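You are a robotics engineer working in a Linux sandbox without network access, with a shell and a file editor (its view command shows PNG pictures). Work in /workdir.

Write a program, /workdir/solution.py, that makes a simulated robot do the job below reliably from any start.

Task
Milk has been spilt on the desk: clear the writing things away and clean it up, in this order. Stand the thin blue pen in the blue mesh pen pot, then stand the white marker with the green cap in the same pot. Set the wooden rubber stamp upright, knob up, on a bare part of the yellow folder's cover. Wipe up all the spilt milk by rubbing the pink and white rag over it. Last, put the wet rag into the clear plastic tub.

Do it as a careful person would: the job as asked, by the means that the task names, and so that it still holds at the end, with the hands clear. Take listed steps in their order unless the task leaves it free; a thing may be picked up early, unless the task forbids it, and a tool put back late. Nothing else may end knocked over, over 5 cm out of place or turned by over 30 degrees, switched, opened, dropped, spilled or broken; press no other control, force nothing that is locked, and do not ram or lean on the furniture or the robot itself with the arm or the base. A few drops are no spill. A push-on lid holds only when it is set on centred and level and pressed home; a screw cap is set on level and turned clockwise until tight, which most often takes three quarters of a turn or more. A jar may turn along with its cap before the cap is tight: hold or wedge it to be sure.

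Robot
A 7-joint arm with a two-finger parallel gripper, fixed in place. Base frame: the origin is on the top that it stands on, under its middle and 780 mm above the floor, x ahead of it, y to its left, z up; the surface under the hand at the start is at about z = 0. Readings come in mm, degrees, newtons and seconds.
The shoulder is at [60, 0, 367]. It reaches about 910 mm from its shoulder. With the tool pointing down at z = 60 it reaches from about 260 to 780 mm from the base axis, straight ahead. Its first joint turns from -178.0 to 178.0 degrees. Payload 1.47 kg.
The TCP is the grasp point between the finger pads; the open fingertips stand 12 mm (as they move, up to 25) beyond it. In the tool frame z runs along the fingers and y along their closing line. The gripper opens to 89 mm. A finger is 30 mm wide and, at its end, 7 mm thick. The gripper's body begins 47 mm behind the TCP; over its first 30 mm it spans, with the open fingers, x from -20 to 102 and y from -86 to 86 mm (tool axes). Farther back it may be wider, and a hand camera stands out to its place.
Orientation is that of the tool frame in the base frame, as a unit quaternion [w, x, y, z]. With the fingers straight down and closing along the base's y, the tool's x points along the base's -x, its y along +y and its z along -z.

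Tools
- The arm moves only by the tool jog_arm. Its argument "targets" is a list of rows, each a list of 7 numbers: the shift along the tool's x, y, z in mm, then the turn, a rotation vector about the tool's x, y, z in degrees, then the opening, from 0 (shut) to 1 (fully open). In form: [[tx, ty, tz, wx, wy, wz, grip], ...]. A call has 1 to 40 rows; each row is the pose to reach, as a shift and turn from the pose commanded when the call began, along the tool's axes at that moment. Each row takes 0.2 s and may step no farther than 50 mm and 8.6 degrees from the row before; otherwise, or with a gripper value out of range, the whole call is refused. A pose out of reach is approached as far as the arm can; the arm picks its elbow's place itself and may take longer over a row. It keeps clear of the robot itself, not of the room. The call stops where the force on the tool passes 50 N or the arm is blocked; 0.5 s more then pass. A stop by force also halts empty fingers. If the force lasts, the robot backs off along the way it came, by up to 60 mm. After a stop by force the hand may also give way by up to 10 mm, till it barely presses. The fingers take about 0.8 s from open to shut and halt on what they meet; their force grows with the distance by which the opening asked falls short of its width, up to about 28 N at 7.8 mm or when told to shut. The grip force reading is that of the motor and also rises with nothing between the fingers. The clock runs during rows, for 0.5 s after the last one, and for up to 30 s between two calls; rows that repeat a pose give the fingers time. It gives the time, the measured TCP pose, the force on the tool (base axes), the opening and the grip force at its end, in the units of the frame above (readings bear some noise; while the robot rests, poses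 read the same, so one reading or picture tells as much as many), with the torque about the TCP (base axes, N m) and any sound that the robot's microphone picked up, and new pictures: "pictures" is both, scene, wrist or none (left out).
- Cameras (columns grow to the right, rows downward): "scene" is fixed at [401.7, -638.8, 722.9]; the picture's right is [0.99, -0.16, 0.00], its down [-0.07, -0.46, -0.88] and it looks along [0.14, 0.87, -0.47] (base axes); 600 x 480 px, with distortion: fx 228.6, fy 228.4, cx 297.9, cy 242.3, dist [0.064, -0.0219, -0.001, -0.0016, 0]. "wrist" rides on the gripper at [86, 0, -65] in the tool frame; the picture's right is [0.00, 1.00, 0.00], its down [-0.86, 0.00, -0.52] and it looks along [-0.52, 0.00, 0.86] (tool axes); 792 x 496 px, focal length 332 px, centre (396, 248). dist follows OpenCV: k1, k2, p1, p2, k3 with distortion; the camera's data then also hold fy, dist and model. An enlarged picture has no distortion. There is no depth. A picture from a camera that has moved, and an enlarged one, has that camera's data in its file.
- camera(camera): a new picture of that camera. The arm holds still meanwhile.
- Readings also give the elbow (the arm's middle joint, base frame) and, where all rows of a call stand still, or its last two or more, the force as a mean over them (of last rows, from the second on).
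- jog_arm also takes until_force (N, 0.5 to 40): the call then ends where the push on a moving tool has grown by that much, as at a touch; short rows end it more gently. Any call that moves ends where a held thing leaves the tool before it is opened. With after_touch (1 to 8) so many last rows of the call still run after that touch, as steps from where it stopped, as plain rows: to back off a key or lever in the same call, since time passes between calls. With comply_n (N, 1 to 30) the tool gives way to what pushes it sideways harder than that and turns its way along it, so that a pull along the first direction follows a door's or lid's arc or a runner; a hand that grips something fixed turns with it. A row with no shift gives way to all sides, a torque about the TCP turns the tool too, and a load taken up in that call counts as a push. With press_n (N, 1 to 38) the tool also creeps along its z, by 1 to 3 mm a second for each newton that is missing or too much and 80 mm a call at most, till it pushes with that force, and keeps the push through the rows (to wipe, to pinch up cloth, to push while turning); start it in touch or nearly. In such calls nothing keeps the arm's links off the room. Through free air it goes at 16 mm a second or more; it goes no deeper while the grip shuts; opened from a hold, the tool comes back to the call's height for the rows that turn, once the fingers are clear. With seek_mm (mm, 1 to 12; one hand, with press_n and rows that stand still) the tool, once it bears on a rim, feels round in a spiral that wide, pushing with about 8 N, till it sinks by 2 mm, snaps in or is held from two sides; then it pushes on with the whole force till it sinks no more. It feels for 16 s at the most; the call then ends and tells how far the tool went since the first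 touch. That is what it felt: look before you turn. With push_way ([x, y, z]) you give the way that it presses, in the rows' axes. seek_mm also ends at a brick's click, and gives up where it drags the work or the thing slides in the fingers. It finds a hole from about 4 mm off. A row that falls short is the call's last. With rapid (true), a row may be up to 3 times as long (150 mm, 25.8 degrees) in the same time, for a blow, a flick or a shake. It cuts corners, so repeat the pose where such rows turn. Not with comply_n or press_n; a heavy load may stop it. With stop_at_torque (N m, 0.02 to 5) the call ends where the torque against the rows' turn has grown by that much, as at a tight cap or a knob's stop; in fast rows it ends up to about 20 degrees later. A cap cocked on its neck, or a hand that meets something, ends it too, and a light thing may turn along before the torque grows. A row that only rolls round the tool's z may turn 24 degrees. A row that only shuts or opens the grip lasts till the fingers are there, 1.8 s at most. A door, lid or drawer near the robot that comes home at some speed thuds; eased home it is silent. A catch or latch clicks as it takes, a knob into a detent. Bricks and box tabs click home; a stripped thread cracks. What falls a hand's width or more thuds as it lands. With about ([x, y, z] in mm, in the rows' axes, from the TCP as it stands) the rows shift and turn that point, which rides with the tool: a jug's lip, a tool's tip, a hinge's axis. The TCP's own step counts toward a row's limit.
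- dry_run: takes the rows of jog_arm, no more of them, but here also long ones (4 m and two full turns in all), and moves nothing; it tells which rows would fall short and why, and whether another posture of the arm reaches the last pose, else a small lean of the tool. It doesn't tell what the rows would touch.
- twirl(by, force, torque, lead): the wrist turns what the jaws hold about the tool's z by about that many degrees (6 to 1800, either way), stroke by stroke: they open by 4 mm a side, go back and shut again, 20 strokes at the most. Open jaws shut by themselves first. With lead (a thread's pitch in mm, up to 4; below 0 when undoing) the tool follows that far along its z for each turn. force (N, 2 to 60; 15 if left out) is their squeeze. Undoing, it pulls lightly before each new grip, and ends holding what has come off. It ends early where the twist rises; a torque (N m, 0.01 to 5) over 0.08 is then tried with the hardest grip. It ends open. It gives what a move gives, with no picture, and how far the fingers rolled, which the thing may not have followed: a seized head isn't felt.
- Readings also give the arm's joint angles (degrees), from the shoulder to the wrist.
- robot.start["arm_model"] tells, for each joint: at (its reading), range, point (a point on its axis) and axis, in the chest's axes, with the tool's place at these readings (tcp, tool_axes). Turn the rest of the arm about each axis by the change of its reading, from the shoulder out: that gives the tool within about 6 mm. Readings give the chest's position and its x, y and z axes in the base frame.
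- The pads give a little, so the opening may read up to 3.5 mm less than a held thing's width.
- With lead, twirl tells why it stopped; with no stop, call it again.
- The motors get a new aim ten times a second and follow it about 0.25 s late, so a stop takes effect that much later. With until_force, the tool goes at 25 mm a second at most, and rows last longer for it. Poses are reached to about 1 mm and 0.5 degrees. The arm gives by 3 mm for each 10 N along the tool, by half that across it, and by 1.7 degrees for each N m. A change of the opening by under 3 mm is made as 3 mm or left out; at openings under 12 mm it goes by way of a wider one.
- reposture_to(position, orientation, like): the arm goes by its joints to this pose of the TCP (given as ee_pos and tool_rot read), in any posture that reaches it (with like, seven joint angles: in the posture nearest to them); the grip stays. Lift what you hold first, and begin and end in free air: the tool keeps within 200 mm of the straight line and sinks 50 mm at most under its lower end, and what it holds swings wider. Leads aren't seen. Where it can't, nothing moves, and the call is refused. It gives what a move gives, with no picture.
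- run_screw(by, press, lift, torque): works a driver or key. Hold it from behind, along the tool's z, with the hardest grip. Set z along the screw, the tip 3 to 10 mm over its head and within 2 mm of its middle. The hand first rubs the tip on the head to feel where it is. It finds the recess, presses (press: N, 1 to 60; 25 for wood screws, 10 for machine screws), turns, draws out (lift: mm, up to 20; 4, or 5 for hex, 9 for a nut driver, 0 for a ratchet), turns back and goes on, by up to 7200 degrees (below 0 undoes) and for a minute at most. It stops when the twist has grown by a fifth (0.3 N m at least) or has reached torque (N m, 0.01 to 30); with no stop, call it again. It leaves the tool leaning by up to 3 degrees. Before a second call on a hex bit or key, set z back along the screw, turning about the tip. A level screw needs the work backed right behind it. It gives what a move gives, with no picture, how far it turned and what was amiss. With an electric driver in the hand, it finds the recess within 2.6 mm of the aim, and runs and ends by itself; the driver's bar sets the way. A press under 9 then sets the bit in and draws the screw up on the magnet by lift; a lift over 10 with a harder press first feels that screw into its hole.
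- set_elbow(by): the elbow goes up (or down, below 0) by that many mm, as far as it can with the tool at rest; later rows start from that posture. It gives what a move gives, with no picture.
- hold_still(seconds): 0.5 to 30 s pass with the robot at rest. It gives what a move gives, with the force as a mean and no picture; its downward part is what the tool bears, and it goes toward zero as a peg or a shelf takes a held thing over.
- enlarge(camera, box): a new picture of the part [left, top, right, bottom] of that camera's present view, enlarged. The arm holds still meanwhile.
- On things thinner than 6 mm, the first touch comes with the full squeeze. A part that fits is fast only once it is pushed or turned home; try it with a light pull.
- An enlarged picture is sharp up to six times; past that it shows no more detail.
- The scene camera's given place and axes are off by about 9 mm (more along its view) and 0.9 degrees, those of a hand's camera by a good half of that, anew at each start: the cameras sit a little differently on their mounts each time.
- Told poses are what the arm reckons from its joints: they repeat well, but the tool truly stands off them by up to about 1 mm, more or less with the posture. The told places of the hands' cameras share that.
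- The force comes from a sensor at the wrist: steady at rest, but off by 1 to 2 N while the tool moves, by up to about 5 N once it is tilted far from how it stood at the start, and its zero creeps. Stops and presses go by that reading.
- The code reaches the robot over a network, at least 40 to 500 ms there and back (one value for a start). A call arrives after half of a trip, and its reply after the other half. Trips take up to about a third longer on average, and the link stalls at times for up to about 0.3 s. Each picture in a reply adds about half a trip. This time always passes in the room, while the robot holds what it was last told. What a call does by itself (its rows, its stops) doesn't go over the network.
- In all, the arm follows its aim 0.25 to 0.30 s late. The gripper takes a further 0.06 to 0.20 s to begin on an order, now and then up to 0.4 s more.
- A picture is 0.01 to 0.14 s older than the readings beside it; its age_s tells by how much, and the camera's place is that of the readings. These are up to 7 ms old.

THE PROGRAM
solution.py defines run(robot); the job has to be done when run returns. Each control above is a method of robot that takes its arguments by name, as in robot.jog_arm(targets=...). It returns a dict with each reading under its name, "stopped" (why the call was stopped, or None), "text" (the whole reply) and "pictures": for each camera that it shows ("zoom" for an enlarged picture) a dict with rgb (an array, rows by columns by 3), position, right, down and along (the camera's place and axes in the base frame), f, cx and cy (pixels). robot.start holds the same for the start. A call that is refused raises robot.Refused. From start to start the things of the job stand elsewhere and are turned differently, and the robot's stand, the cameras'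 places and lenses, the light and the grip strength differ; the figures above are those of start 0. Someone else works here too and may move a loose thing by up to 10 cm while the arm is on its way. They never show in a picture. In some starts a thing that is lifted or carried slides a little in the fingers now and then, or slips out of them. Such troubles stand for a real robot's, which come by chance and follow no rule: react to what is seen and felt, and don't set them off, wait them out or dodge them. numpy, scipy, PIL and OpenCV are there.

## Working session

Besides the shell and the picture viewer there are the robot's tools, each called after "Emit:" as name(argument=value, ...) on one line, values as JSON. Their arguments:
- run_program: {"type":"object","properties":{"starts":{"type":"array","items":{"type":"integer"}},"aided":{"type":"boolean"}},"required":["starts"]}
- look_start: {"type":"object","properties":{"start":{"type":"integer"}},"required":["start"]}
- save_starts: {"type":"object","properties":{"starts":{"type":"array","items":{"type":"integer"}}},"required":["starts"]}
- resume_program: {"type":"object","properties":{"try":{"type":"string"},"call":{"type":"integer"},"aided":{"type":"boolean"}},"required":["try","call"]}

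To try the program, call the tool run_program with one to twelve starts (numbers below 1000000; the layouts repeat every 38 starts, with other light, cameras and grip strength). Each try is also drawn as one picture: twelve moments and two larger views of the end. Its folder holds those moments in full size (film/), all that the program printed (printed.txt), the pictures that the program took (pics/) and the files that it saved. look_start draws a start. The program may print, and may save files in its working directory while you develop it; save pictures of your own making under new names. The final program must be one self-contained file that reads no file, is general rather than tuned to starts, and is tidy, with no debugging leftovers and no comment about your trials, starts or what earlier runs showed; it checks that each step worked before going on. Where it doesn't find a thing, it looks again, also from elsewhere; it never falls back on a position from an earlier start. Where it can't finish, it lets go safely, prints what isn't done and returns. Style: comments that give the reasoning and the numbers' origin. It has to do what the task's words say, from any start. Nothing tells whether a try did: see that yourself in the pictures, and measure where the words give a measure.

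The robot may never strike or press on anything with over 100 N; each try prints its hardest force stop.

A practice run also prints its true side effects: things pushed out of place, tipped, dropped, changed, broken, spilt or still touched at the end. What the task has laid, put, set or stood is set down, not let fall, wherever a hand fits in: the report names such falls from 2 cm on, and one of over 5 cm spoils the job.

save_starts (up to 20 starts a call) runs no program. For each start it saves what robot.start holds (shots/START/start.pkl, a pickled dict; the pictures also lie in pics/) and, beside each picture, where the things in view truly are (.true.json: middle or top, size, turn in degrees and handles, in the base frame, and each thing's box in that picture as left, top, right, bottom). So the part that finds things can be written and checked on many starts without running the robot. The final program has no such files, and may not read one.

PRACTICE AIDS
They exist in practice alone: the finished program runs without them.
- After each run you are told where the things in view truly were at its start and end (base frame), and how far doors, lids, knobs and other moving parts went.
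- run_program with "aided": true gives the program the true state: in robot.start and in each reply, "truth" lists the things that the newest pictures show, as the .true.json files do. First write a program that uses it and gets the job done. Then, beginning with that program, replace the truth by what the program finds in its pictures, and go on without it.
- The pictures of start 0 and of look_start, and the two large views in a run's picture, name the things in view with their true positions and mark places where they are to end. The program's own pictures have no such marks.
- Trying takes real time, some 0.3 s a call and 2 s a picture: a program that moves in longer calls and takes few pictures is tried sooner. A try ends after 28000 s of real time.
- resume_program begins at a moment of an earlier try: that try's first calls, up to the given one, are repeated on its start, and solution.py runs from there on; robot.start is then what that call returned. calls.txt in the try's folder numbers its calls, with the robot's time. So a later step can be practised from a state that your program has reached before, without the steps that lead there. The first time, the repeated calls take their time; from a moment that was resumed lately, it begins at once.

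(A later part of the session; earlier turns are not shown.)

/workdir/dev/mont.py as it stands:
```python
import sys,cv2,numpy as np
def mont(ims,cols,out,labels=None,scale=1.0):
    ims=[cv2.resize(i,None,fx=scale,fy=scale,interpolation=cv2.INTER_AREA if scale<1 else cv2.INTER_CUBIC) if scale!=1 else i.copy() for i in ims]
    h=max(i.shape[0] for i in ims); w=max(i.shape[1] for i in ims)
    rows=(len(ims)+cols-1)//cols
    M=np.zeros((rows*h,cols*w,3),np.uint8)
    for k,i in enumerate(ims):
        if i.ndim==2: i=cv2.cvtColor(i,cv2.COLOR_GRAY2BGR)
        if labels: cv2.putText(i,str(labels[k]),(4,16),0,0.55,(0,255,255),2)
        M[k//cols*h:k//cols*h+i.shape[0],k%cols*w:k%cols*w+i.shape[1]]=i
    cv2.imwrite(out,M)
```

View /workdir/tmp/b.png

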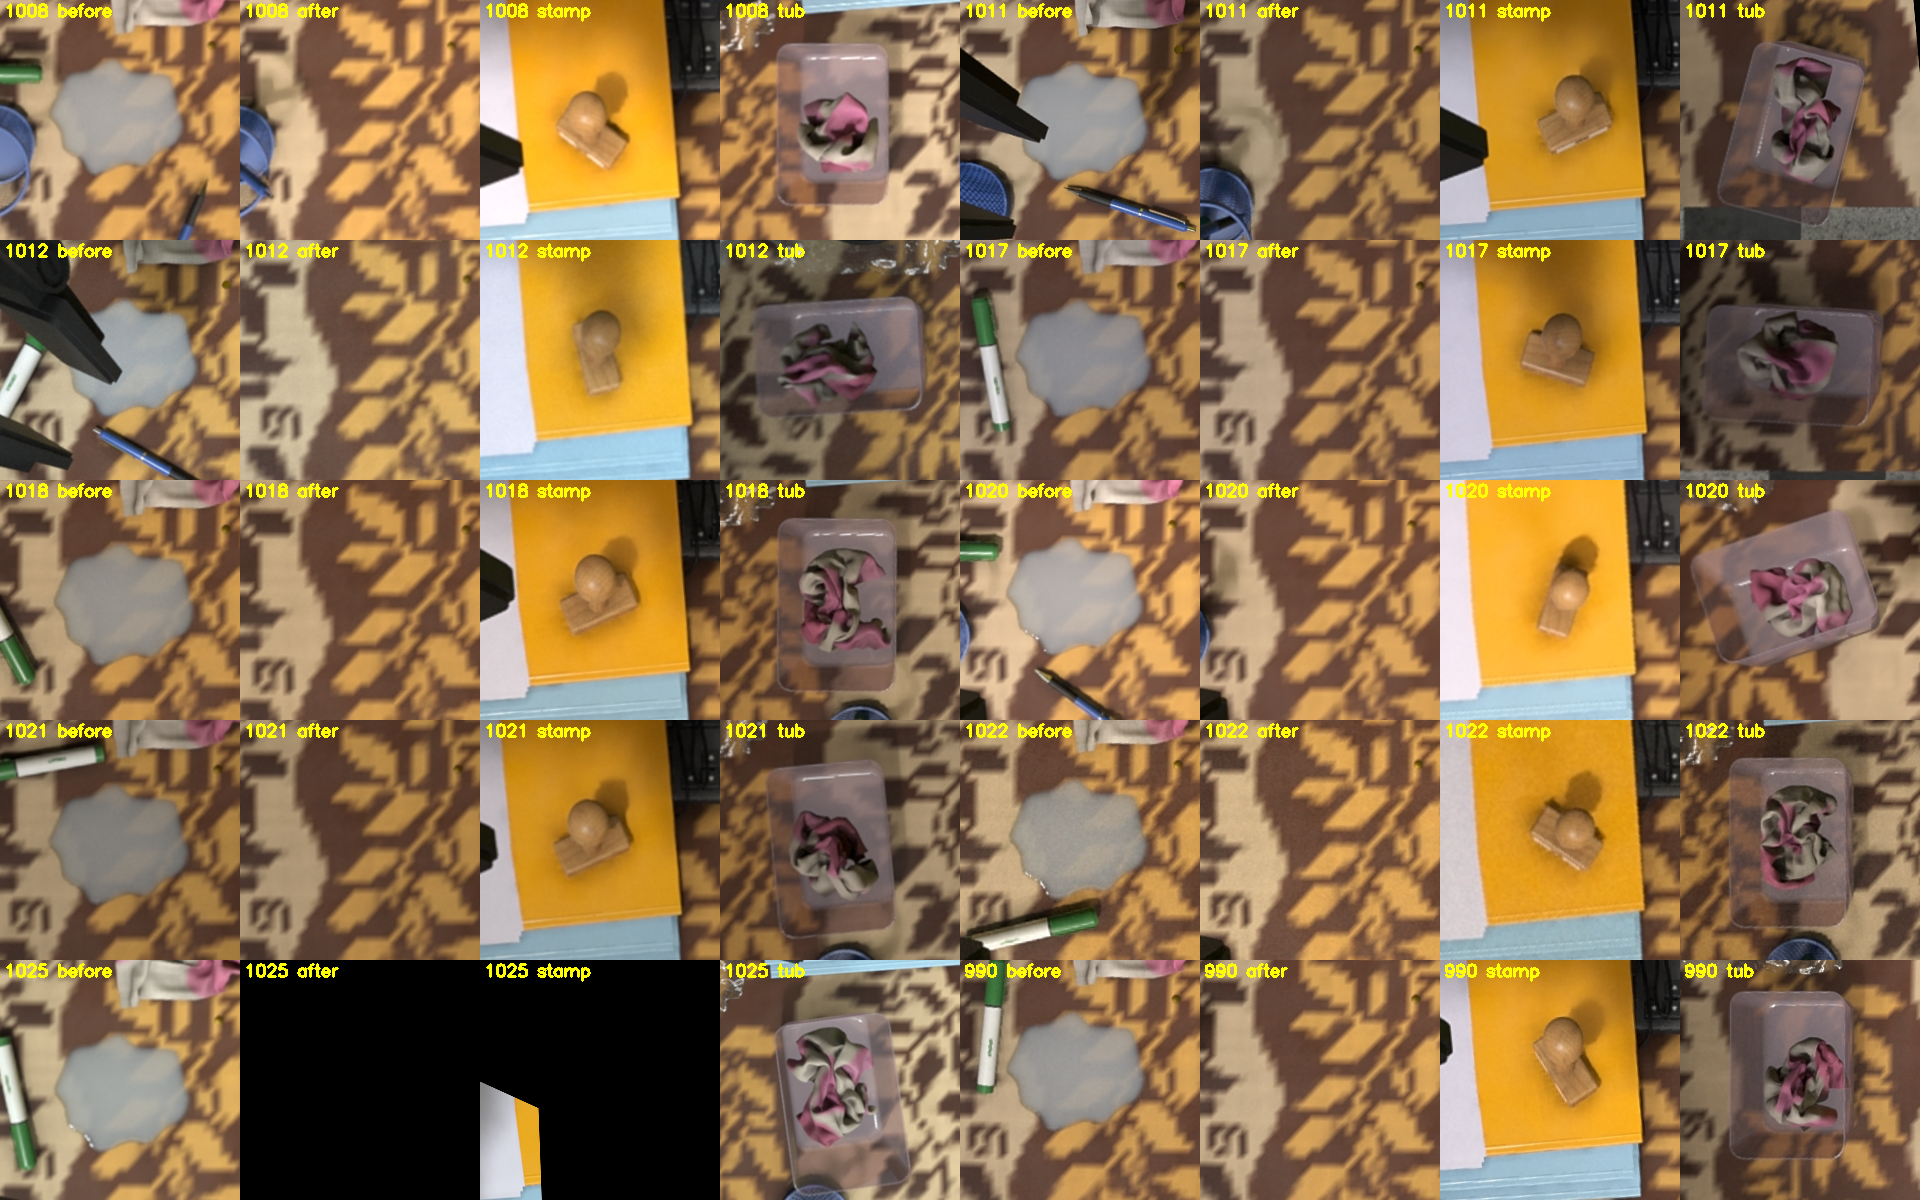

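```bash
cd /workdir; sed -i 's/W\[-6:\]/W[-int(os.environ.get("LAST",6)):]/' dev/endcheck.py; LAST=9 python dev/endcheck.py '023_start1025'; tail -32 runs/023_start1025/calls.txt | tr '\n' ';'; echo; sed -n 112,215p runs/023_start1012/calls.txt | awk '{printf "%s:%s ",$1,substr($4,1,4)}'; echo; ls runs/023_start1012/pics | grep png | sed -n 40,80p | tr '\n' ' '; cat dev/show.py | head -30
```

```text
251 404.0 s jog_arm;252 404.1 s enlarge;253 405.8 s jog_arm;254 409.1 s jog_arm;255 410.6 s jog_arm;256 412.1 s reposture_to;257 412.2 s camera;258 413.8 s reposture_to;259 414.0 s camera;260 416.5 s reposture_to;261 416.7 s camera;262 420.7 s reposture_to;263 420.9 s camera;264 423.2 s reposture_to;265 423.3 s camera;266 423.6 s enlarge;267 427.4 s reposture_to;268 427.6 s camera;269 432.3 s reposture_to;270 432.4 s camera;271 432.7 s enlarge;272 434.7 s reposture_to;273 434.8 s camera;274 436.8 s reposture_to;275 436.9 s camera;276 437.2 s enlarge;277 439.8 s reposture_to;278 440.0 s camera;279 441.6 s reposture_to;280 441.8 s camera;281 444.8 s reposture_to;282 444.9 s camera;
112:dry_ 113:jog_ 114:came 115:enla 116:jog_ 117:jog_ 118:dry_ 119:jog_ 120:repo 121:came 122:repo 123:came 124:enla 125:repo 126:came 127:repo 128:came 129:enla 130:repo 131:came 132:repo 133:came 134:enla 135:dry_ 136:jog_ 137:came 138:enla 139:jog_ 140:jog_ 141:dry_ 142:jog_ 143:repo 144:came 145:repo 146:came 147:enla 148:repo 149:came 150:repo 151:came 152:enla 153:repo 154:came 155:repo 156:came 157:enla 158:dry_ 159:jog_ 160:came 161:enla 162:jog_ 163:jog_ 164:dry_ 165:jog_ 166:repo 167:came 168:repo 169:came 170:enla 171:repo 172:came 173:repo 174:came 175:enla 176:repo 177:came 178:repo 179:came 180:enla 181:dry_ 182:jog_ 183:came 184:enla 185:jog_ 186:jog_ 187:hold 188:jog_ 189:jog_ 190:jog_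 191:jog_ 192:jog_ 193:jog_ 194:jog_ 195:jog_ 196:jog_ 197:jog_ 198:jog_ 199:jog_ 200:jog_ 201:jog_ 202:jog_ 203:jog_ 204:jog_ 205:jog_ 206:hold 207:enla 208:jog_ 209:jog_ 210:jog_ 211:repo 212:came 213:repo 214:came 215:repo 
134_zoom.png 138_wrist.png 139_zoom.png 146_wrist.png 148_wrist.png 149_zoom.png 151_wrist.png 154_wrist.png 155_zoom.png 157_wrist.png 159_wrist.png 160_zoom.png 164_wrist.png 165_zoom.png 172_wrist.png 174_wrist.png 175_zoom.png 178_wrist.png 180_wrist.png 181_zoom.png 183_wrist.png 185_wrist.png 186_zoom.png 190_wrist.png 191_zoom.png 198_wrist.png 200_wrist.png 201_zoom.png 203_wrist.png 206_wrist.png 207_zoom.png 209_wrist.png 211_wrist.png 212_zoom.png 215_wrist.png 216_zoom.png 242_zoom.png 247_wrist.png 249_wrist.png 251_wrist.png 255_wrist.png import sys,glob; sys.path.insert(0,'/workdir/dev')
from mont import *
run=sorted(glob.glob(f'/workdir/runs/{sys.argv[1]}*'))[-1]; cols=int(sys.argv[2]); sc=float(sys.argv[3])
f=sorted(glob.glob(run+'/pics/*.png'))
if len(sys.argv)>4:
    a=sys.argv[4:]
    if a[0] in('zoom','wrist','scene'):
        f=[x for x in f if a[0] in x]
        if len(a)>1: f=f[int(a[1]):int(a[2]) if len(a)>2 else None]
    else: f=[x for n in a for x in f if x.split('/')[-1].startswith('%03d'%int(n))]
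else: f=f[2:]
mont([cv2.resize(cv2.imread(x),None,fx=sc,fy=sc,interpolation=cv2.INTER_AREA) for x in f],cols,'/workdir/tmp/a.png',[x.split('/')[-1][:-4] for x in f])
print(len(f))
```

View /workdir/tmp/b.png

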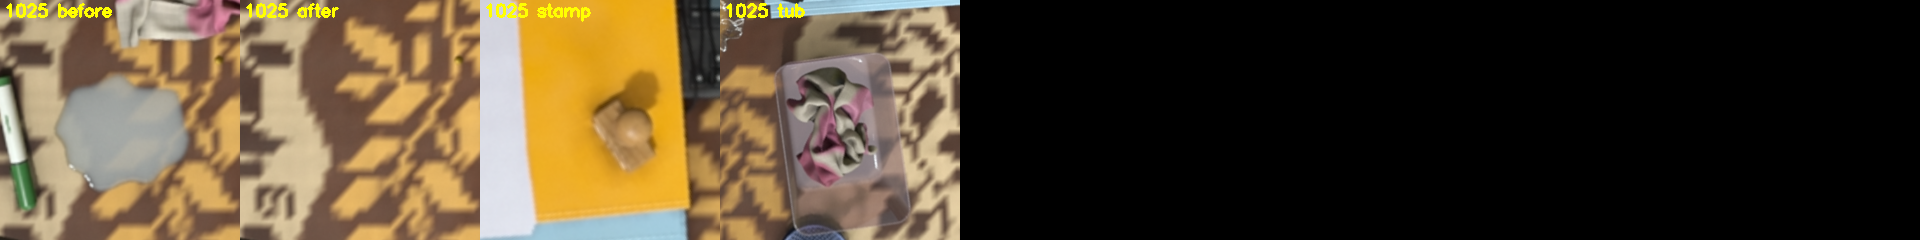

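```bash
cd /workdir && md5sum solution.py bak/solution_v1.py && ls && ls -d */023_start1012* 2>/dev/null; cat dev/show.py; find . -maxdepth 3 -name '*1012*' | head
```

```text
3c33771279492620c4e8719c0ce94929  solution.py
3c33771279492620c4e8719c0ce94929  bak/solution_v1.py
__pycache__
bak
dev
pics
runs
shots
solution.py
src
start0
tmp
runs/023_start1012
import sys,glob; sys.path.insert(0,'/workdir/dev')
from mont import *
run=sorted(glob.glob(f'/workdir/runs/{sys.argv[1]}*'))[-1]; cols=int(sys.argv[2]); sc=float(sys.argv[3])
f=sorted(glob.glob(run+'/pics/*.png'))
if len(sys.argv)>4:
    a=sys.argv[4:]
    if a[0] in('zoom','wrist','scene'):
        f=[x for x in f if a[0] in x]
        if len(a)>1: f=f[int(a[1]):int(a[2]) if len(a)>2 else None]
    else: f=[x for n in a for x in f if x.split('/')[-1].startswith('%03d'%int(n))]
else: f=f[2:]
mont([cv2.resize(cv2.imread(x),None,fx=sc,fy=sc,interpolation=cv2.INTER_AREA) for x in f],cols,'/workdir/tmp/a.png',[x.split('/')[-1][:-4] for x in f])
print(len(f))
./runs/023_start1012
```

```bash
cd /workdir && cat src/p6*
```

```text
# ----------------------------------------------------------------------------------
# Candidate poses. Each function gives tool poses with their costs; the arm's reach is
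# weighed afterwards. Called again after a fresh look, it lists them in the same order.
# All places to put something down are asked for alike: (scene, thing, grip, opening).
# ----------------------------------------------------------------------------------

Candidates = namedtuple("Candidates", "poses cost")
Plan = namedtuple("Plan", "cost index pose joints")
HOVER = 55.0      # the hand comes down to a grip from this far above it
WIPING_ROOM = 11.0      # kept between other things and the wiping arm,
BUNCH = 22.0            # or the bunched rag of this radius round the tips


def plans(candidates, rise, solids, near, swing=170):
    """The candidates that the arm can come straight down to from `rise` above, best first."""
    stations = [shifted(candidates.poses, rise * UP), candidates.poses]
    return [Plan(cost, index, pick(candidates.poses, index), joints)
            for cost, index, joints in rank(candidates.cost, stations, solids, near, swing)]


def with_clearance(poses, cost, solids, opening, wanted=14.0):
    """Adds the cost of the hand's clearance, for the poses that aren't ruled out already."""
    cost, open_ = cost.astype(float), np.isfinite(cost)
    cost[open_] += tightness(hand_gap(solids, pick(poses, open_), opening), wanted)
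    return Candidates(poses, cost)


def leaning(azimuth, tilt):
    """Directions that lean from straight down toward the azimuth."""
    tilt = np.radians(tilt)[:, None]
    return np.sin(tilt) * heading(azimuth) - np.cos(tilt) * UP


def viewpoints(eyes, target, tops):
    """Tool poses with the camera at the eyes, on the target, and the picture's top as given."""
    aim = unit(target - eyes)
    rot = frame(aim, np.cross(aim, tops)) @ frame(CAMERA_AIM, np.array([0, 1.0, 0])).T
    return Pose(eyes - rot @ CAMERA_PLACE, rot)


def grips(scene, thing, opening):
    """Grips across a thing's axis, with the fingers slanting toward the end that is to go down."""
    pose, ground = scene.poses[thing], scene.ground(thing)
    axis = pose.rot[:, 2]
    hold, slant, roll, flip = combinations(range(len(thing.holds)), thing.slants,
                                           np.arange(0.0, 360, 5), [1, -1])
    place, cost = np.array(thing.holds, float)[hold].T
    point, down = pose.pos + np.outer(place, axis), -np.outer(np.sign(place), axis)
    across = turn(axis, roll) @ unit(np.cross(UP, axis) + [0, 1e-3, 0])
    inward = np.cross(across, down)
    angle = np.radians(slant)[:, None]
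    rot = frame(np.cos(angle) * down + np.sin(angle) * inward, flip[:, None] * across)

    # A thin thing is taken with the pads' lower corners, a thick one with their middles.
    shut = 2 * thing.radius
    on_pad = np.outer(-np.clip(rot[:, 2, 0] / 0.4, -1, 1), [max(15 - thing.radius, 0), 0, 0]) \
        + [0, 0, fingertip(shut) - min(12, 1.6 * thing.radius)]
    pos = point - apply(rot, on_pad)
    sunk = ground - pos[:, 2] + np.maximum(tip_drop(rot, opening), tip_drop(rot, shut))
    pos -= inward * (np.maximum(sunk, 0) / np.maximum(-inward[:, 2], 0.2))[:, None]
    # How far the pads reach past the axis: with too little, the thing is squeezed out.
    corners = pos[:, None] + tip_corners(shut) @ rot.mT
    bite = dot(corners - point[:, None], inward[:, None]).max((1, 2))

    cost = cost + ((slant - thing.best_slant) / 25) ** 2 + tightness(bite, 4.6, 1.2)
    cost[(rot[:, 2, 2] > -0.3) | (np.abs(across[:, 2]) > 0.45)] = np.inf
    beneath = [FOLDER] if ground > 6 else []
    return with_clearance(Pose(pos, rot), cost, scene.solids(thing, *beneath), opening)


def put_downs(scene, thing, grip, goals, cost, rise, opening):
    """Tool poses that lower a held thing straight down to the goals without touching anything."""
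    solids = scene.solids(thing, FOLDER)
    clearance = np.min([gap_at(solids, shifted(goals, share * rise * UP), thing.spheres)
                        for share in (0, 0.2, 0.4, 0.6, 0.8)], 0)
    poses = compose(goals, invert(grip))
    cost = np.where(poses.rot[:, 2, 2] < 0.1, cost + tightness(clearance, 16, -3), np.inf)
    return with_clearance(poses, cost, scene.solids(thing), opening)


def into_pot(scene, stick, grip, opening):
    """The stick's free end goes to the pot's floor; it leans a little toward where it may rest."""
    offsets = np.vstack([[0, 0, 0], 11 * circle(8), 21 * circle(12)])
    foot, azimuth, tilt, spin = combinations(range(len(offsets)), np.arange(0.0, 360, 45),
                                             [5.0, 12.0, 19.0], np.arange(0.0, 360, 20))
    upward = -leaning(azimuth + 180, tilt)
    free_end = math.copysign(1, grip.rot[:, 2] @ (grip.pos - [0, 0, fingertip(0)]))
    goals = Pose(scene.poses[POT].pos + offsets[foot] + POT.floor * UP + stick.half * upward,
                 frame(-free_end * upward, heading(spin)))
    # Leaning on the near rim, it leaves room for the next; its head should not overhang the spill.
    to_milk = unit(scene.chart.points[scene.milk].mean(0) - scene.poses[POT].pos)
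    cost = 0.08 * np.abs(11 - dot(offsets[foot], heading(azimuth))[:, 0]) \
        + 0.7 * np.maximum(heading(azimuth) @ to_milk, 0)
    return put_downs(scene, stick, grip, goals, cost, stick.rise, opening)


def aside(scene, thing, grip, opening):
    """A thing lies or stands on the freest part of the desk, with both fingers equally low."""
    spots, room = scene.free_spots(scene.milk)
    spots = spots[np.argsort(-room)[:24:4]]
    if thing is STAMP:
        goals = spread(spots, yaws(30))
    else:
        lying = yaws(30)[:, None] @ turn([0, 1, 0], 90.0) @ yaws(15)
        goals = spread(spots + thing.radius * UP, lying.reshape(-1, 3, 3))
    tools = goals.rot @ grip.rot.T
    cost = 10 * np.abs(tools[:, 2, 1]) + 3 * (1 + tools[:, 2, 2])
    return put_downs(scene, thing, grip, goals, cost, thing.rise, opening)


def onto_cover(scene, stamp, grip, opening):
    """The stamp stands square on the sloping cover, well within the bare part at any turn.

    The low end is preferred: it rests on the desk, while the high end rests on the keyboard.
    """
    spots = scene.on_cover(scene.chart.points[::5, ::5].reshape(-1, 3))
    margin = scene.bare_room(spots) - length(stamp.half[:2])
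    spots, margin = spots[margin > 8], margin[margin > 8]
    goals = spread(spots, scene.poses[FOLDER].rot @ yaws(20))
    cost = np.repeat(tightness(margin, 28) + 0.3 * (spots[:, 2] - spots[:, 2].min()), 18)
    return put_downs(scene, stamp, grip, goals, cost, stamp.rise, opening)


def upright_hands(toward, tilts):
    """Orientations with a level closing line, leaning any way; and a cost for leaning much."""
    azimuth, tilt, flip = combinations(toward + np.arange(0.0, 360, 20), tilts, [1, -1])
    return frame(leaning(azimuth, tilt), flip[:, None] * heading(azimuth + 90)), (tilt / 35) ** 2


def at_tips(points, rots):
    """Tool poses whose shut fingertips are at the points, the lowest corner at their height."""
    pos = points - fingertip(0) * level(rots[..., 2])
    return Pose(pos + tip_drop(rots, 0.0)[..., None] * UP, np.broadcast_to(rots, pos.shape + (3,)))


def pinches(scene, opening):
    """Pinches near the rag's middle, so that it hangs short. The tips stay 2 mm off the desk."""
    middle = scene.chart.points[scene.rag].mean(0)
    spots = middle + np.vstack([[0, 0, 0], 15 * circle(6), 30 * circle(8)])
    rots, tilting = upright_hands(bearing(middle), [5.0, 20.0, 30.0, 40.0, 50.0])
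    spot, rot = combinations(range(len(spots)), range(len(rots)))
    depth = lookup(scene.chart.depth(scene.rag).astype(np.float32), scene.chart.cell(spots))
    cost = (length(spots - middle)[spot] / 18) ** 2 + tightness(depth, 25, 8)[spot] + tilting[rot]
    return with_clearance(at_tips(spots[spot] + 2 * UP, rots[rot]), cost, scene.solids(), opening)


def zigzag(points, angle):
    """Strokes at the angle that cover the points. They lie 22 mm apart: a finger is 30 wide."""
    axes = turn(UP, angle)
    along, across = (points @ axes)[:, :2].T
    path = []
    for number, y in enumerate(np.linspace(across.min() + 5, across.max() - 5,
                                           2 + int(np.ptp(across) / 22))):
        xs = along[np.abs(across - y) < 11]
        if len(xs):
            stroke = np.linspace(xs.min(), xs.max(), 2 + int(np.ptp(xs) / 22))[::(-1) ** number]
            path += [(x, y, 0) for x in stroke]
    return np.array(path) @ axes.T


def broom(points, pivot, closing):
    """Tool poses with the shut tips just over the points, and the fingers pointing from a pivot."""
    return at_tips(points + 2 * UP, frame(points - pivot, closing))


class Sweep:
    """A way to hold the hand for wiping, and the posture at the hub, from which all is checked."""

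    def __init__(self, scene, hub, pivot, closing, joints):
        self.scene, self.hub, self.joints = scene, hub, joints
        self.poses = functools.partial(broom, pivot=pivot, closing=closing)

    def safe(self, ways):
        """For ways out from the hub: whether hand and arm get to each step, and their postures."""
        solids, postures = self.scene.solids(), tracked(self.joints, ways)
        tips = ways.pos + fingertip(0) * ways.rot[..., 2]
        clearance = np.min([hand_gap(solids, ways, 0.0), link_gap(solids, postures, ways, 35),
                            gap(solids, tips[..., None, :], BUNCH)], 0)
        return np.minimum.accumulate(clearance) >= WIPING_ROOM, postures

    def outward(self, points):
        return self.hub + (points - self.hub) * np.linspace(0, 1, 16)[:, None, None]

    def drawn_in(self, points):
        """The points, moved toward the hub as far as it takes to be safe."""
        ways = self.outward(points)
        steps = np.maximum(self.safe(self.poses(ways))[0].sum(0) - 1, 0)
        return ways[steps, np.arange(len(steps))]

    def strokes(self, area, angle):
        """A zigzag over the area that begins and ends at the hub."""
        return np.vstack([self.hub, self.drawn_in(zigzag(area, angle)), self.hub])

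    def landing(self, wet):
        """A dry spot where the rag comes down, to be rubbed into the milk and not laid on it.

        Gives that spot and the posture over it, or None.
        """
        spots, room = self.scene.free_spots(wet)
        cost = tightness(room, 75) + length(spots - self.hub) / 100
        spots = spots[np.argsort(cost)[:150]]
        glide = self.poses(self.outward(spots))
        lift = glide.pos[-1] + np.linspace(0, RAG.rise, 8)[:, None, None] * UP
        safe, postures = self.safe(Pose(np.vstack([glide.pos, lift]),
                                        np.vstack([glide.rot, glide.rot[[-1] * 8]])))
        first = safe[-1].argmax()
        return (spots[first], postures[-1, first]) if safe[-1, first] else None


def best_sweep(scene, area, wet, near):
    """The sweep that gets nearest to all points of the area and has a landing; or None.

    The fingers point away from a pivot 380 mm behind their tips, like a broom. So they lean
    outward only where the reach asks for it, and the low wrist hardly moves past the pot.
    """
    spots, room = scene.free_spots(None)      # the hub is a roomy spot near the area's middle
    hub = spots[np.argmin(length(spots - area.mean(0)) + 4 * np.maximum(55 - room, 0))]
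    azimuth, tilt, closing = combinations(np.arange(0.0, 360, 20), [6.0, 14.0, 22.0, 30.0, 38.0],
                                          np.arange(0.0, 360, 30))
    pivots, closings = hub - 380 * leaning(azimuth, tilt), heading(closing)
    samples = area[np.random.default_rng(0).permutation(len(area))[:24]]
    stations = broom(np.vstack([hub, samples])[:, None], pivots, closings)
    crowding = tightness(hand_gap(scene.solids(), stations, 0.0), 2 * WIPING_ROOM, WIPING_ROOM)
    cost = crowding[0] + np.minimum(crowding, 40).mean(0) + (tilt / 35) ** 2
    options = rank(cost, list(map(Pose, *stations)), scene.solids(), near,
                   forfeit=40, shortlist=100)[:40]
    sweeps = [Sweep(scene, hub, pivots[i], closings[i], joints) for _, i, joints in options]
    # The ranking lets the elbow swing freely; followed out from the hub, the arm may fall short.
    short = [option.cost + 0.5 * length(sweep.drawn_in(samples) - samples).mean()
             for option, sweep in zip(options, sweeps)]
    return next((sweeps[i] for i in np.argsort(short) if sweeps[i].landing(wet)), None)


def into_tub(scene, rag, grip, opening):
    """The tips end 30 mm over the tub's floor, on the folded rag, which is widest along their x."""
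    tub = scene.poses[TUB]
    rots, cost = upright_hands(bearing(tub.rot[:, 0]), [1.0, 12.0, 24.0, 36.0])
    cost = cost + 8 * (rots[:, :, 1] @ tub.rot[:, 0]) ** 2
    return with_clearance(at_tips(tub.pos + 30 * UP, rots), cost, scene.solids(), opening, 8)


def rag_aside(scene, rag, grip, opening):
    """The same over the freest part of the desk."""
    spots, room = scene.free_spots(scene.milk)
    rots, cost = upright_hands(0.0, [1.0, 12.0, 24.0, 36.0])
    poses = at_tips(spots[room.argmax()] + 30 * UP, rots)
    return with_clearance(poses, cost, scene.solids(), opening)
```

```bash
cd /workdir && cat src/p8* && cat src/p9* && grep -n "def set_down" -A45 src/p2*
```

```text
# ----------------------------------------------------------------------------------
# The job
# ----------------------------------------------------------------------------------

class Job:
    def __init__(self, robot):
        self.robot, self.arm = robot, Arm(robot)
        self.eyes = Eyes(robot, self.arm)
        self.stale = True       # whether the desk has to be surveyed before going on
        self.held = None        # the thing in the fingers, and its pose in tool axes
        self.grip = None
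        self.missed = {}        # where each thing has last been missed
        self.rubbed = np.False_     # where the rag has been over the desk both ways
        self.rubs, self.wiped = 0, False

    @property
    def scene(self):
        return self.eyes.scene

    def review(self, point, with_hand=True):
        """Glances for whatever has been moved meanwhile, and returns the views.

        The fixed camera often shows what the fingers hide. If a survey has put a thing that
        seemed gone back at the same place, the survey is believed from then on.
        """
        scene, close = self.scene, [self.eyes.snap()] if with_hand else []
        fixed = self.eyes.watched(point)
        for thing, pose in list(scene.poses.items()):
            believed = thing in self.missed and length(self.missed[thing] - pose.pos) < 4
            if believed or thing in scene.lost or not scene.has_moved(thing, close, fixed):
                continue
            if not (thing is POT and scene.follow_pot(close + fixed, fixed)):
                self.missed[thing] = pose.pos
                raise Trouble(f"the {thing.name} is no longer where it was")
        return close + fixed

    def need(self, *things):
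        for thing in things:
            if thing in self.scene.lost:
                raise Trouble(f"the {thing.name} is nowhere to be seen")
        if self.scene.milk is None:
            raise Trouble("no spilt milk is to be seen")

    # Holding

    def hold(self, thing, grip):
        """Notes what is held. Shutting has drawn its axis into the plane between the pads."""
        axis = grip.rot[:, 2] * [1, 0, 1]
        self.held, self.grip = thing, Pose(grip.pos * [1, 0, 1], frame(axis, grip.rot[:, 1]))
        self.arm.load = carried(self.grip, thing.spheres)

    def still_holds(self):
        """The pads give up to 3.5 mm, and a clip or a slanting hold adds a few."""
        return self.held.radius < self.arm.width < 2 * self.held.radius + 14

    def check_held(self):
        if not self.still_holds():
            raise Trouble(f"the {self.held.name} isn't in the fingers")

    def let_go(self, opening):
        self.arm.set_jaws(opening)
        self.held, self.arm.load, self.arm.limp = None, NO_LOAD, False

    def measure_grip(self, views):
        """Sees whether the held thing has swung about the closing line, or slid in the pads."""
        thing, tool, grip = self.held, self.arm.pose, self.grip
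        if thing is RAG:
            return
        views = [view.showing_load() for view in views]
        self.scene.prepare(thing, views)
        axis = grip.rot[:, 2]
        place = ((fingertip(0) - 8) * UP - grip.pos) @ axis
        pinched = grip.pos + place * axis

        def doubt(poses):
            """One view lacks depth: the axis stays between the pads, small changes are likelier."""
            local = compose(invert(tool), poses)
            seen_from_thing = apply(local.rot.mT, pinched - local.pos)
            change = np.abs(seen_from_thing[:, 2] - place) + angle_between(local.rot[..., 2], axis)
            return 0.004 * change + 0.005 * length(level(seen_from_thing)) ** 2

        reach = 24 if thing is STAMP else 60
        swing, along = combinations(np.arange(-66.0, 67, 2), np.arange(-reach, reach + 1, 4))
        turns = turn([0, 1, 0], swing)
        starts = Pose(pinched + apply(turns, np.outer(along - place, axis)), turns @ grip.rot)
        found = fit(thing, compose(tool, starts), views,
                    freedoms([[2], [0.7], [2]] * tool.rot.T, [2 * tool.rot[:, 1]]), doubt=doubt)
        # It has to beat the unchanged grip clearly, given the cameras' remaining error of 2 mm.
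        now, errors = compose(tool, grip), np.stack(combinations(*[[-2, 0, 2]] * 3), -1)
        unchanged = score(thing, spread(now.pos + errors, now.rot[None]), views).max()
        if found.score > max(unchanged + 0.13, thing.sure - 0.15):
            self.hold(thing, compose(invert(tool), found.pose))

    # Pen, marker and stamp

    def choose_grip(self, thing, destination):
        """The grip that is best for both taking the thing and putting it down; and its opening."""
        scene, choices = self.scene, []
        for margin, cost in ((22, 0.0), (13, 1.5)):
            opening = 2 * thing.radius + margin
            options = plans(grips(scene, thing, opening), HOVER, scene.solids(), self.arm.joints)
            for plan in options[:3]:
                grip = compose(invert(plan.pose), scene.poses[thing])
                ends = plans(destination(scene, thing, grip, opening), thing.rise, scene.solids(),
                             plan.joints, 90)
                if ends:
                    choices.append((cost + plan.cost + 0.5 * ends[0].cost, plan, opening))
            if choices and min(choice[0] for choice in choices) < 5:
                break
        if not choices:
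            raise Trouble(f"the {thing.name} can't be reached")
        return min(choices, key=lambda choice: choice[0])[1:]

    def still_good(self, plan, candidates):
        """The plan's pose as a fresh look has it; None if that is blocked now or far off."""
        if plan.index >= len(candidates.cost):
            return None
        pose = pick(candidates.poses, plan.index)
        same = length(pose.pos - plan.pose.pos) < 20 and np.trace(pose.rot.T @ plan.pose.rot) > 2.93
        return pose if same and candidates.cost[plan.index] < plan.cost + 3 else None

    def check_way(self, thing, pose, opening):
        """Looks whether the hand still fits at a grip, and gives the views."""
        views = self.review(pose.pos)
        if hand_gap(self.scene.solids(thing, FOLDER), pose, opening) < 0:
            raise Trouble(f"something has come into the way of the {thing.name}")
        return views

    def reach_for(self, thing, plan, opening):
        """Brings the hand to just over a grip, and gives the views of its last look.

        Something may be put in the way at any time. So the hand first stops above all loose
        things (the pen stands 145 mm high in the pot), looks, and feels its way down from there.
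        """
        arm = self.arm
        arm.set_jaws(opening)
        if not arm.come_over(plan, HOVER, 185, self.scene.solids()):
            raise Trouble(f"there is no way to the {thing.name}")
        self.check_way(thing, plan.pose, opening)
        arm.go(shifted(plan.pose, HOVER * UP), until_force=5)
        return self.check_way(thing, plan.pose, opening)

    def take(self, thing, destination):
        arm, scene = self.arm, self.scene
        plan, opening = self.choose_grip(thing, destination)
        pose = plan.pose
        self.reach_for(thing, plan, opening)
        lies_low = pose.pos[2] - tip_drop(pose.rot, opening) < scene.ground(thing) + 1.5
        if arm.touch_down(pose, 3 if lies_low else 0) > 5:
            raise Trouble(f"the fingers met something over the {thing.name}")
        arm.set_jaws(0)
        scene.earlier.pop(thing, None)
        self.hold(thing, compose(invert(arm.pose), scene.poses.pop(thing)))
        self.check_held()
        arm.go(*arm.way_up(HOVER), speed=90)
        self.check_held()
        self.measure_grip(self.review(arm.pose.pos))

    def bring_over(self, destination, target, opening):
        """Carries the held thing over its place, and gives the pose to sink to."""
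        arm, scene, thing = self.arm, self.scene, self.held
        for _ in range(4):
            options = plans(destination(scene, thing, self.grip, opening), thing.rise,
                            scene.solids(), arm.joints, 90)
            if not options:
                if target is not None:      # to be taken up again by another grip
                    self.set_aside()
                raise Trouble(f"the {thing.name} can't be put down as it was held")
            plan = self.eyes.in_plain_view(options, thing.rise)
            if not arm.carry(plan, thing.rise, scene.solids()):
                raise Trouble(f"there is no way to carry the {thing.name}")
            self.check_held()
            self.measure_grip(self.review(plan.pose.pos))
            pose = self.still_good(plan, destination(scene, thing, self.grip, opening))
            if pose is not None:
                arm.go(shifted(pose, thing.rise * UP))
                return pose
        raise Trouble(f"the {thing.name} doesn't come to rest over its place")

    def release(self, target, opening, rise):
        """Lets go and draws back, once the fixed camera shows that the target is still there."""
        arm, scene = self.arm, self.scene
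        self.check_held()
        if target is not None:      # the hand's camera is too close now to make it out
            aimed_at = scene.poses[target].pos
            self.review(aimed_at, with_hand=False)
            if length(scene.poses[target].pos - aimed_at) > 15:
                raise Trouble(f"the {target.name} has moved away")
        if self.held is not RAG:
            scene.poses[self.held] = compose(arm.pose, self.grip)
        self.let_go(opening)
        arm.go(shifted(arm.pose, rise * UP), speed=65)
        arm.set_jaws(FULL_OPENING)

    def put(self, destination, target=None):
        opening = 2 * self.held.radius + 20
        if not self.arm.set_down(self.bring_over(destination, target, opening)):
            raise Trouble(f"the {self.held.name} doesn't touch down where it should")
        self.release(target, opening, 70)

    def place(self, thing, destination, target, arrived):
        """Takes a thing to its place, unless it is there already, and looks whether it stays."""
        scene = self.scene
        if self.held is None:
            if arrived(thing):
                return
            self.take(thing, destination)
        self.put(destination, target)
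        views = self.eyes.look_at(at_height(scene.poses[thing].pos, 60))
        seen = [each for each in RIGID
                if each in (target, thing) and views and scene.search(each, views)]
        if thing not in seen or not arrived(thing):
            raise Trouble(f"the {thing.name} isn't seen where it belongs")

    def stand_pen(self):
        self.need(PEN, POT)
        self.place(PEN, into_pot, POT, self.scene.in_pot)

    def stand_marker(self):
        self.need(MARKER, POT)
        self.place(MARKER, into_pot, POT, self.scene.in_pot)

    def set_stamp(self):
        self.need(STAMP)
        self.place(STAMP, onto_cover, FOLDER, self.scene.on_bare_cover)

    # Rag and milk

    def check_rag(self, views):
        if self.scene.rag_has_moved(views):
            raise Trouble("the rag is no longer where it was")

    def pinch_rag(self):
        """Gathers a fold between the fingers and lifts the rag until it hangs free."""
        arm, scene, opening = self.arm, self.scene, 70.0
        if scene.rag is None:
            raise Trouble("the rag is nowhere to be seen")
        options = plans(pinches(scene, opening), HOVER, scene.solids(), arm.joints)
        if not options:
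            raise Trouble("the rag can't be reached")
        pose = options[0].pose
        self.check_rag(self.reach_for(RAG, options[0], opening))
        arm.follow(pose, until_force=12)
        self.check_rag(self.review(pose.pos))
        arm.set_jaws(0)
        self.held, arm.load, arm.limp = RAG, RAG.spheres, True
        self.check_held()
        arm.go(shifted(arm.pose, RAG.rise * UP), speed=90)
        self.check_held()

    def lay_rag(self, destination, target=None):
        """Lowers the hanging rag slowly, so that it folds up under the fingers."""
        pose = self.bring_over(destination, target, 40.0)
        self.arm.go(shifted(pose, 60 * UP), speed=50)
        self.arm.follow(pose, until_force=6)
        self.release(target, 40.0, 110)

    def rub(self, wet):
        """Lands the rag beside the wet and rubs two zigzags that cross; tells if it found a way."""
        arm, scene, chart = self.arm, self.scene, self.scene.chart
        if self.held is None:
            self.pinch_rag()
        area = chart.points[chart.grown(wet, 10)]
        sweep = best_sweep(scene, area, wet, arm.joints)
        if sweep is None:
            return False
        landing, joints = sweep.landing(wet)
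        if not arm.travel(joints, scene.solids()):
            raise Trouble("there is no way to the spill")
        self.check_held()
        self.review(sweep.hub)
        now = sweep.landing(wet)
        if now is None or length(now[0] - landing) > 1:
            raise Trouble("something has come into the way of the rag")
        arm.go(shifted(sweep.poses(landing), 38 * UP), speed=60)
        arm.touch_down(shifted(sweep.poses(landing), 2 * UP), 3)
        self.rubs, crossed = self.rubs + 1, True
        for angle in bearing(sweep.hub) + np.array([0, 90]):
            self.check_held()
            self.review(sweep.hub)
            path = sweep.strokes(area, angle)
            arm.wipe(sweep.poses(path), scene.solids())
            crossed = crossed & chart.swept(path, 18)      # the rag cleans about 25 mm to each side
        # Whether its fringe has cleaned what the fingers can't get to is left to the eye.
        self.rubbed = self.rubbed | (crossed if (crossed & wet).sum() > 0.2 * wet.sum() else wet)
        arm.go(shifted(arm.pose, RAG.rise * UP), speed=90)
        self.check_held()
        return True

    def wipe_milk(self):
        """A thin film hardly shows: all of the spill is rubbed, and then whatever still shows."""
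        self.need()
        scene = self.scene
        while not self.wiped:
            seen = self.eyes.look_for_milk()
            scene.milk = scene.milk | seen
            wet = seen | scene.chart.opened(scene.milk & ~self.rubbed, 3)
            if wet.any() and self.rubs < 10 and self.rub(wet):
                continue
            if seen.any() or not self.rubs:
                raise Trouble("there is milk that the rag doesn't get to")
            self.wiped = True

    def stow_rag(self):
        self.need(TUB)
        scene = self.scene
        if self.held is None:
            if scene.rag_in_tub(scene.survey):
                return
            self.pinch_rag()
        self.lay_rag(into_tub, TUB)
        views = self.eyes.look_at(scene.poses[TUB].pos + 30 * UP)
        if not (views and scene.search(TUB, views) and scene.rag_in_tub(views)):
            raise Trouble("the rag isn't seen in the tub")

    # Mending what went wrong

    def recover(self):
        """Gets the hand up and clear, with whatever it truly holds, ready for a fresh survey."""
        arm = self.arm
        self.stale = True
        for _ in range(2):      # the load may also slip out on the way up
            if self.held is not None and not self.still_holds():
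                self.let_go(max(arm.width + 15, 25))
            # From 290 mm on, even a pen that hangs by its end clears what stands in the pot.
            rise = (220 if self.held is None else 290) - arm.pose.pos[2]
            if rise > 5:
                arm.follow(*arm.way_up(rise), speed=90)
        if self.held is None:
            arm.set_jaws(FULL_OPENING)

    def persist(self, step, attempts=8):
        """Tries a step until it has been seen to work; tells whether it did.

        A picture that shows too little can upset the arithmetic; that calls for a new look too.
        """
        for _ in range(attempts):
            try:
                if self.stale:
                    self.eyes.survey(self.held)
                    self.stale = False
                step()
                return True
            except (Trouble, self.robot.Refused, ValueError, LookupError, cv2.error) as trouble:
                print(f"Trying again: {trouble}")
                self.recover()
        return False

    def set_aside(self):
        """Empties the hand onto the free desk."""
        if self.held is RAG:
            self.lay_rag(rag_aside)
        elif self.held is not None:
            self.put(aside)

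    def give_up(self):
        """Leaves the hand empty and clear. A wet rag is best left in the tub."""
        if self.held is RAG and self.rubs:
            self.persist(self.stow_rag, 2)
        if self.held is not None:
            self.persist(self.set_aside, 3)


def run(robot):
    job = Job(robot)
    steps = [("stand the pen in the pot", job.stand_pen),
             ("stand the marker in the pot", job.stand_marker),
             ("set the stamp on the folder", job.set_stamp),
             ("wipe up the milk", job.wipe_milk),
             ("put the rag into the tub", job.stow_rag)]
    # The second round begins with a fresh survey, and acts only where something no longer holds.
    for _ in range(2):
        job.stale = True
        for number, (_, step) in enumerate(steps):
            if not job.persist(step):
                job.give_up()
                print("Not done: " + "; ".join(words for words, _ in steps[number:]))
                return
    print("The job is done.")
104:    def set_down(self, pose):
105-        """Lowers the load until it is borne; tells whether that is within 12 mm of the pose.
106-
107-        The folders rest on a keyboard, whose keys begin to give at under 1 N. So little shows
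108-        only at rest, where readings scatter by 0.12 N; the last stretch is therefore made in
109-        half millimetres, each ending in rows that stand still.
110-        """
111-        if not self.follow(shifted(pose, 12 * UP), speed=25, until_force=5):
112-            return False
113-        free = [self.rest(1.0)[2]]
114-        while self.pose.pos[2] > pose.pos[2] - 12 and len(free) < 60:
115-            step = self.rows(self.pose, pick(shifted(self.pose, -0.5 * UP), None))
116-            self.reply = self.robot.jog_arm(targets=4 * step)
117-            force, limit = self.reply["ft_force"][2], np.median(free) + 0.35
118-            if self.reply["stopped"] or (force > limit and self.rest(1.0)[2] > limit):
119-                return True
120-            free.append(force)
121-        return False
122-
123-    def wipe(self, poses, solids):
124-        """Slides the tips through the poses at their present height, pressing down with 6 N."""
125-        for begin in range(0, len(poses.pos), 18):
126-            part, here = pick(poses, slice(begin, begin + 18)), self.pose
127-            heights = here.pos[2] - tip_drop(here.rot, 0.0) + tip_drop(part.rot, 0.0)
128-            path = [Pose(at_height(pos, z), rot) for pos, rot, z in zip(*part, heights)]
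129-            if not self.can_follow(path, solids, 3):
130-                raise Trouble("the arm would come too near to something while wiping")
131-            if not self.follow(*path, speed=125, press_n=max(6 + self.idle_force, 1.0),
132-                               push_way=(-UP @ here.rot).tolist()):
133-                raise Trouble("the arm was stopped: " + self.reply["stopped"])
134-
135-    def set_jaws(self, opening):
136-        self.opening = min(opening, FULL_OPENING)
137-        self.reply = self.robot.jog_arm(targets=[[0] * 6 + [self.opening / FULL_OPENING]])
138-
139-    def rest(self, seconds=0.5):
140-        """Waits, and gives the mean force on the tool."""
141-        self.reply = self.robot.hold_still(seconds=seconds)
142-        return np.array(self.reply["ft_force"], float)
143-
144-    def clearance(self, poses, solids):
145-        """For each pose, the least distance of the hand and its load from solids and desk."""
146-        solids = solids + [desk]
147-        clearance = gap_at(solids, poses, np.vstack([finger_spheres(self.width), BODY_SPHERES]))
148-        if len(self.load):
149-            riding = Pose(poses.pos, np.eye(3)) if self.limp else poses
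```

```bash
cd /workdir && cat runs/023_start1012/printed.txt; sed -n 105,195p runs/023_start1012/calls.txt | cut -c1-220; python dev/show.py 023_start1012 4 0.6 138 139 164 165 190 191 215 216
```

```text
Trying again: there is no way to carry the marker
Trying again: the marker doesn't touch down where it should
Trying again: the marker doesn't touch down where it should
Trying again: the marker doesn't touch down where it should
The job is done.
105 181.4 s camera
106 181.7 s enlarge
107 183.9 s reposture_to
108 184.1 s camera
109 186.2 s reposture_to
110 186.4 s camera
111 186.7 s enlarge
112 192.2 s dry_run
113 198.9 s jog_arm
114 199.2 s camera
115 199.5 s enlarge
116 202.6 s jog_arm
117 207.9 s jog_arm
118 208.1 s dry_run
119 210.7 s jog_arm
120 214.9 s reposture_to
121 215.1 s camera
122 216.9 s reposture_to
123 217.1 s camera
124 217.4 s enlarge
125 221.6 s reposture_to
126 221.8 s camera
127 226.2 s reposture_to
128 226.4 s camera
129 226.8 s enlarge
130 228.9 s reposture_to
131 229.1 s camera
132 231.2 s reposture_to
133 231.4 s camera
134 231.7 s enlarge
135 237.8 s dry_run
136 245.2 s jog_arm
137 245.4 s camera
138 245.8 s enlarge
139 249.7 s jog_arm
140 254.9 s jog_arm
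141 255.1 s dry_run
142 257.7 s jog_arm
143 261.9 s reposture_to
144 262.1 s camera
145 263.8 s reposture_to
146 264.0 s camera
147 264.3 s enlarge
148 268.5 s reposture_to
149 268.7 s camera
150 273.2 s reposture_to
151 273.4 s camera
152 273.7 s enlarge
153 275.9 s reposture_to
154 276.1 s camera
155 278.1 s reposture_to
156 278.3 s camera
157 278.7 s enlarge
158 284.7 s dry_run
159 291.5 s jog_arm
160 291.7 s camera
161 292.0 s enlarge
162 295.1 s jog_arm
163 300.3 s jog_arm
164 300.5 s dry_run
165 303.1 s jog_arm
166 307.2 s reposture_to
167 307.5 s camera
168 309.3 s reposture_to
169 309.5 s camera
170 309.8 s enlarge
171 314.2 s reposture_to
172 314.4 s camera
173 318.9 s reposture_to
174 319.2 s camera
175 319.5 s enlarge
176 321.6 s reposture_to
177 321.8 s camera
178 323.9 s reposture_to
179 324.1 s camera
180 324.4 s enlarge
181 330.4 s dry_run
182 334.5 s jog_arm
183 334.7 s camera
184 335.1 s enlarge
185 338.3 s jog_arm
186 343.5 s jog_arm
187 345.2 s hold_still
188 346.8 s jog_arm
189 348.4 s jog_arm
190 349.9 s jog_arm
191 351.5 s jog_arm
192 353.1 s jog_arm
193 354.7 s jog_arm
194 356.3 s jog_arm
195 357.9 s jog_arm
8
```

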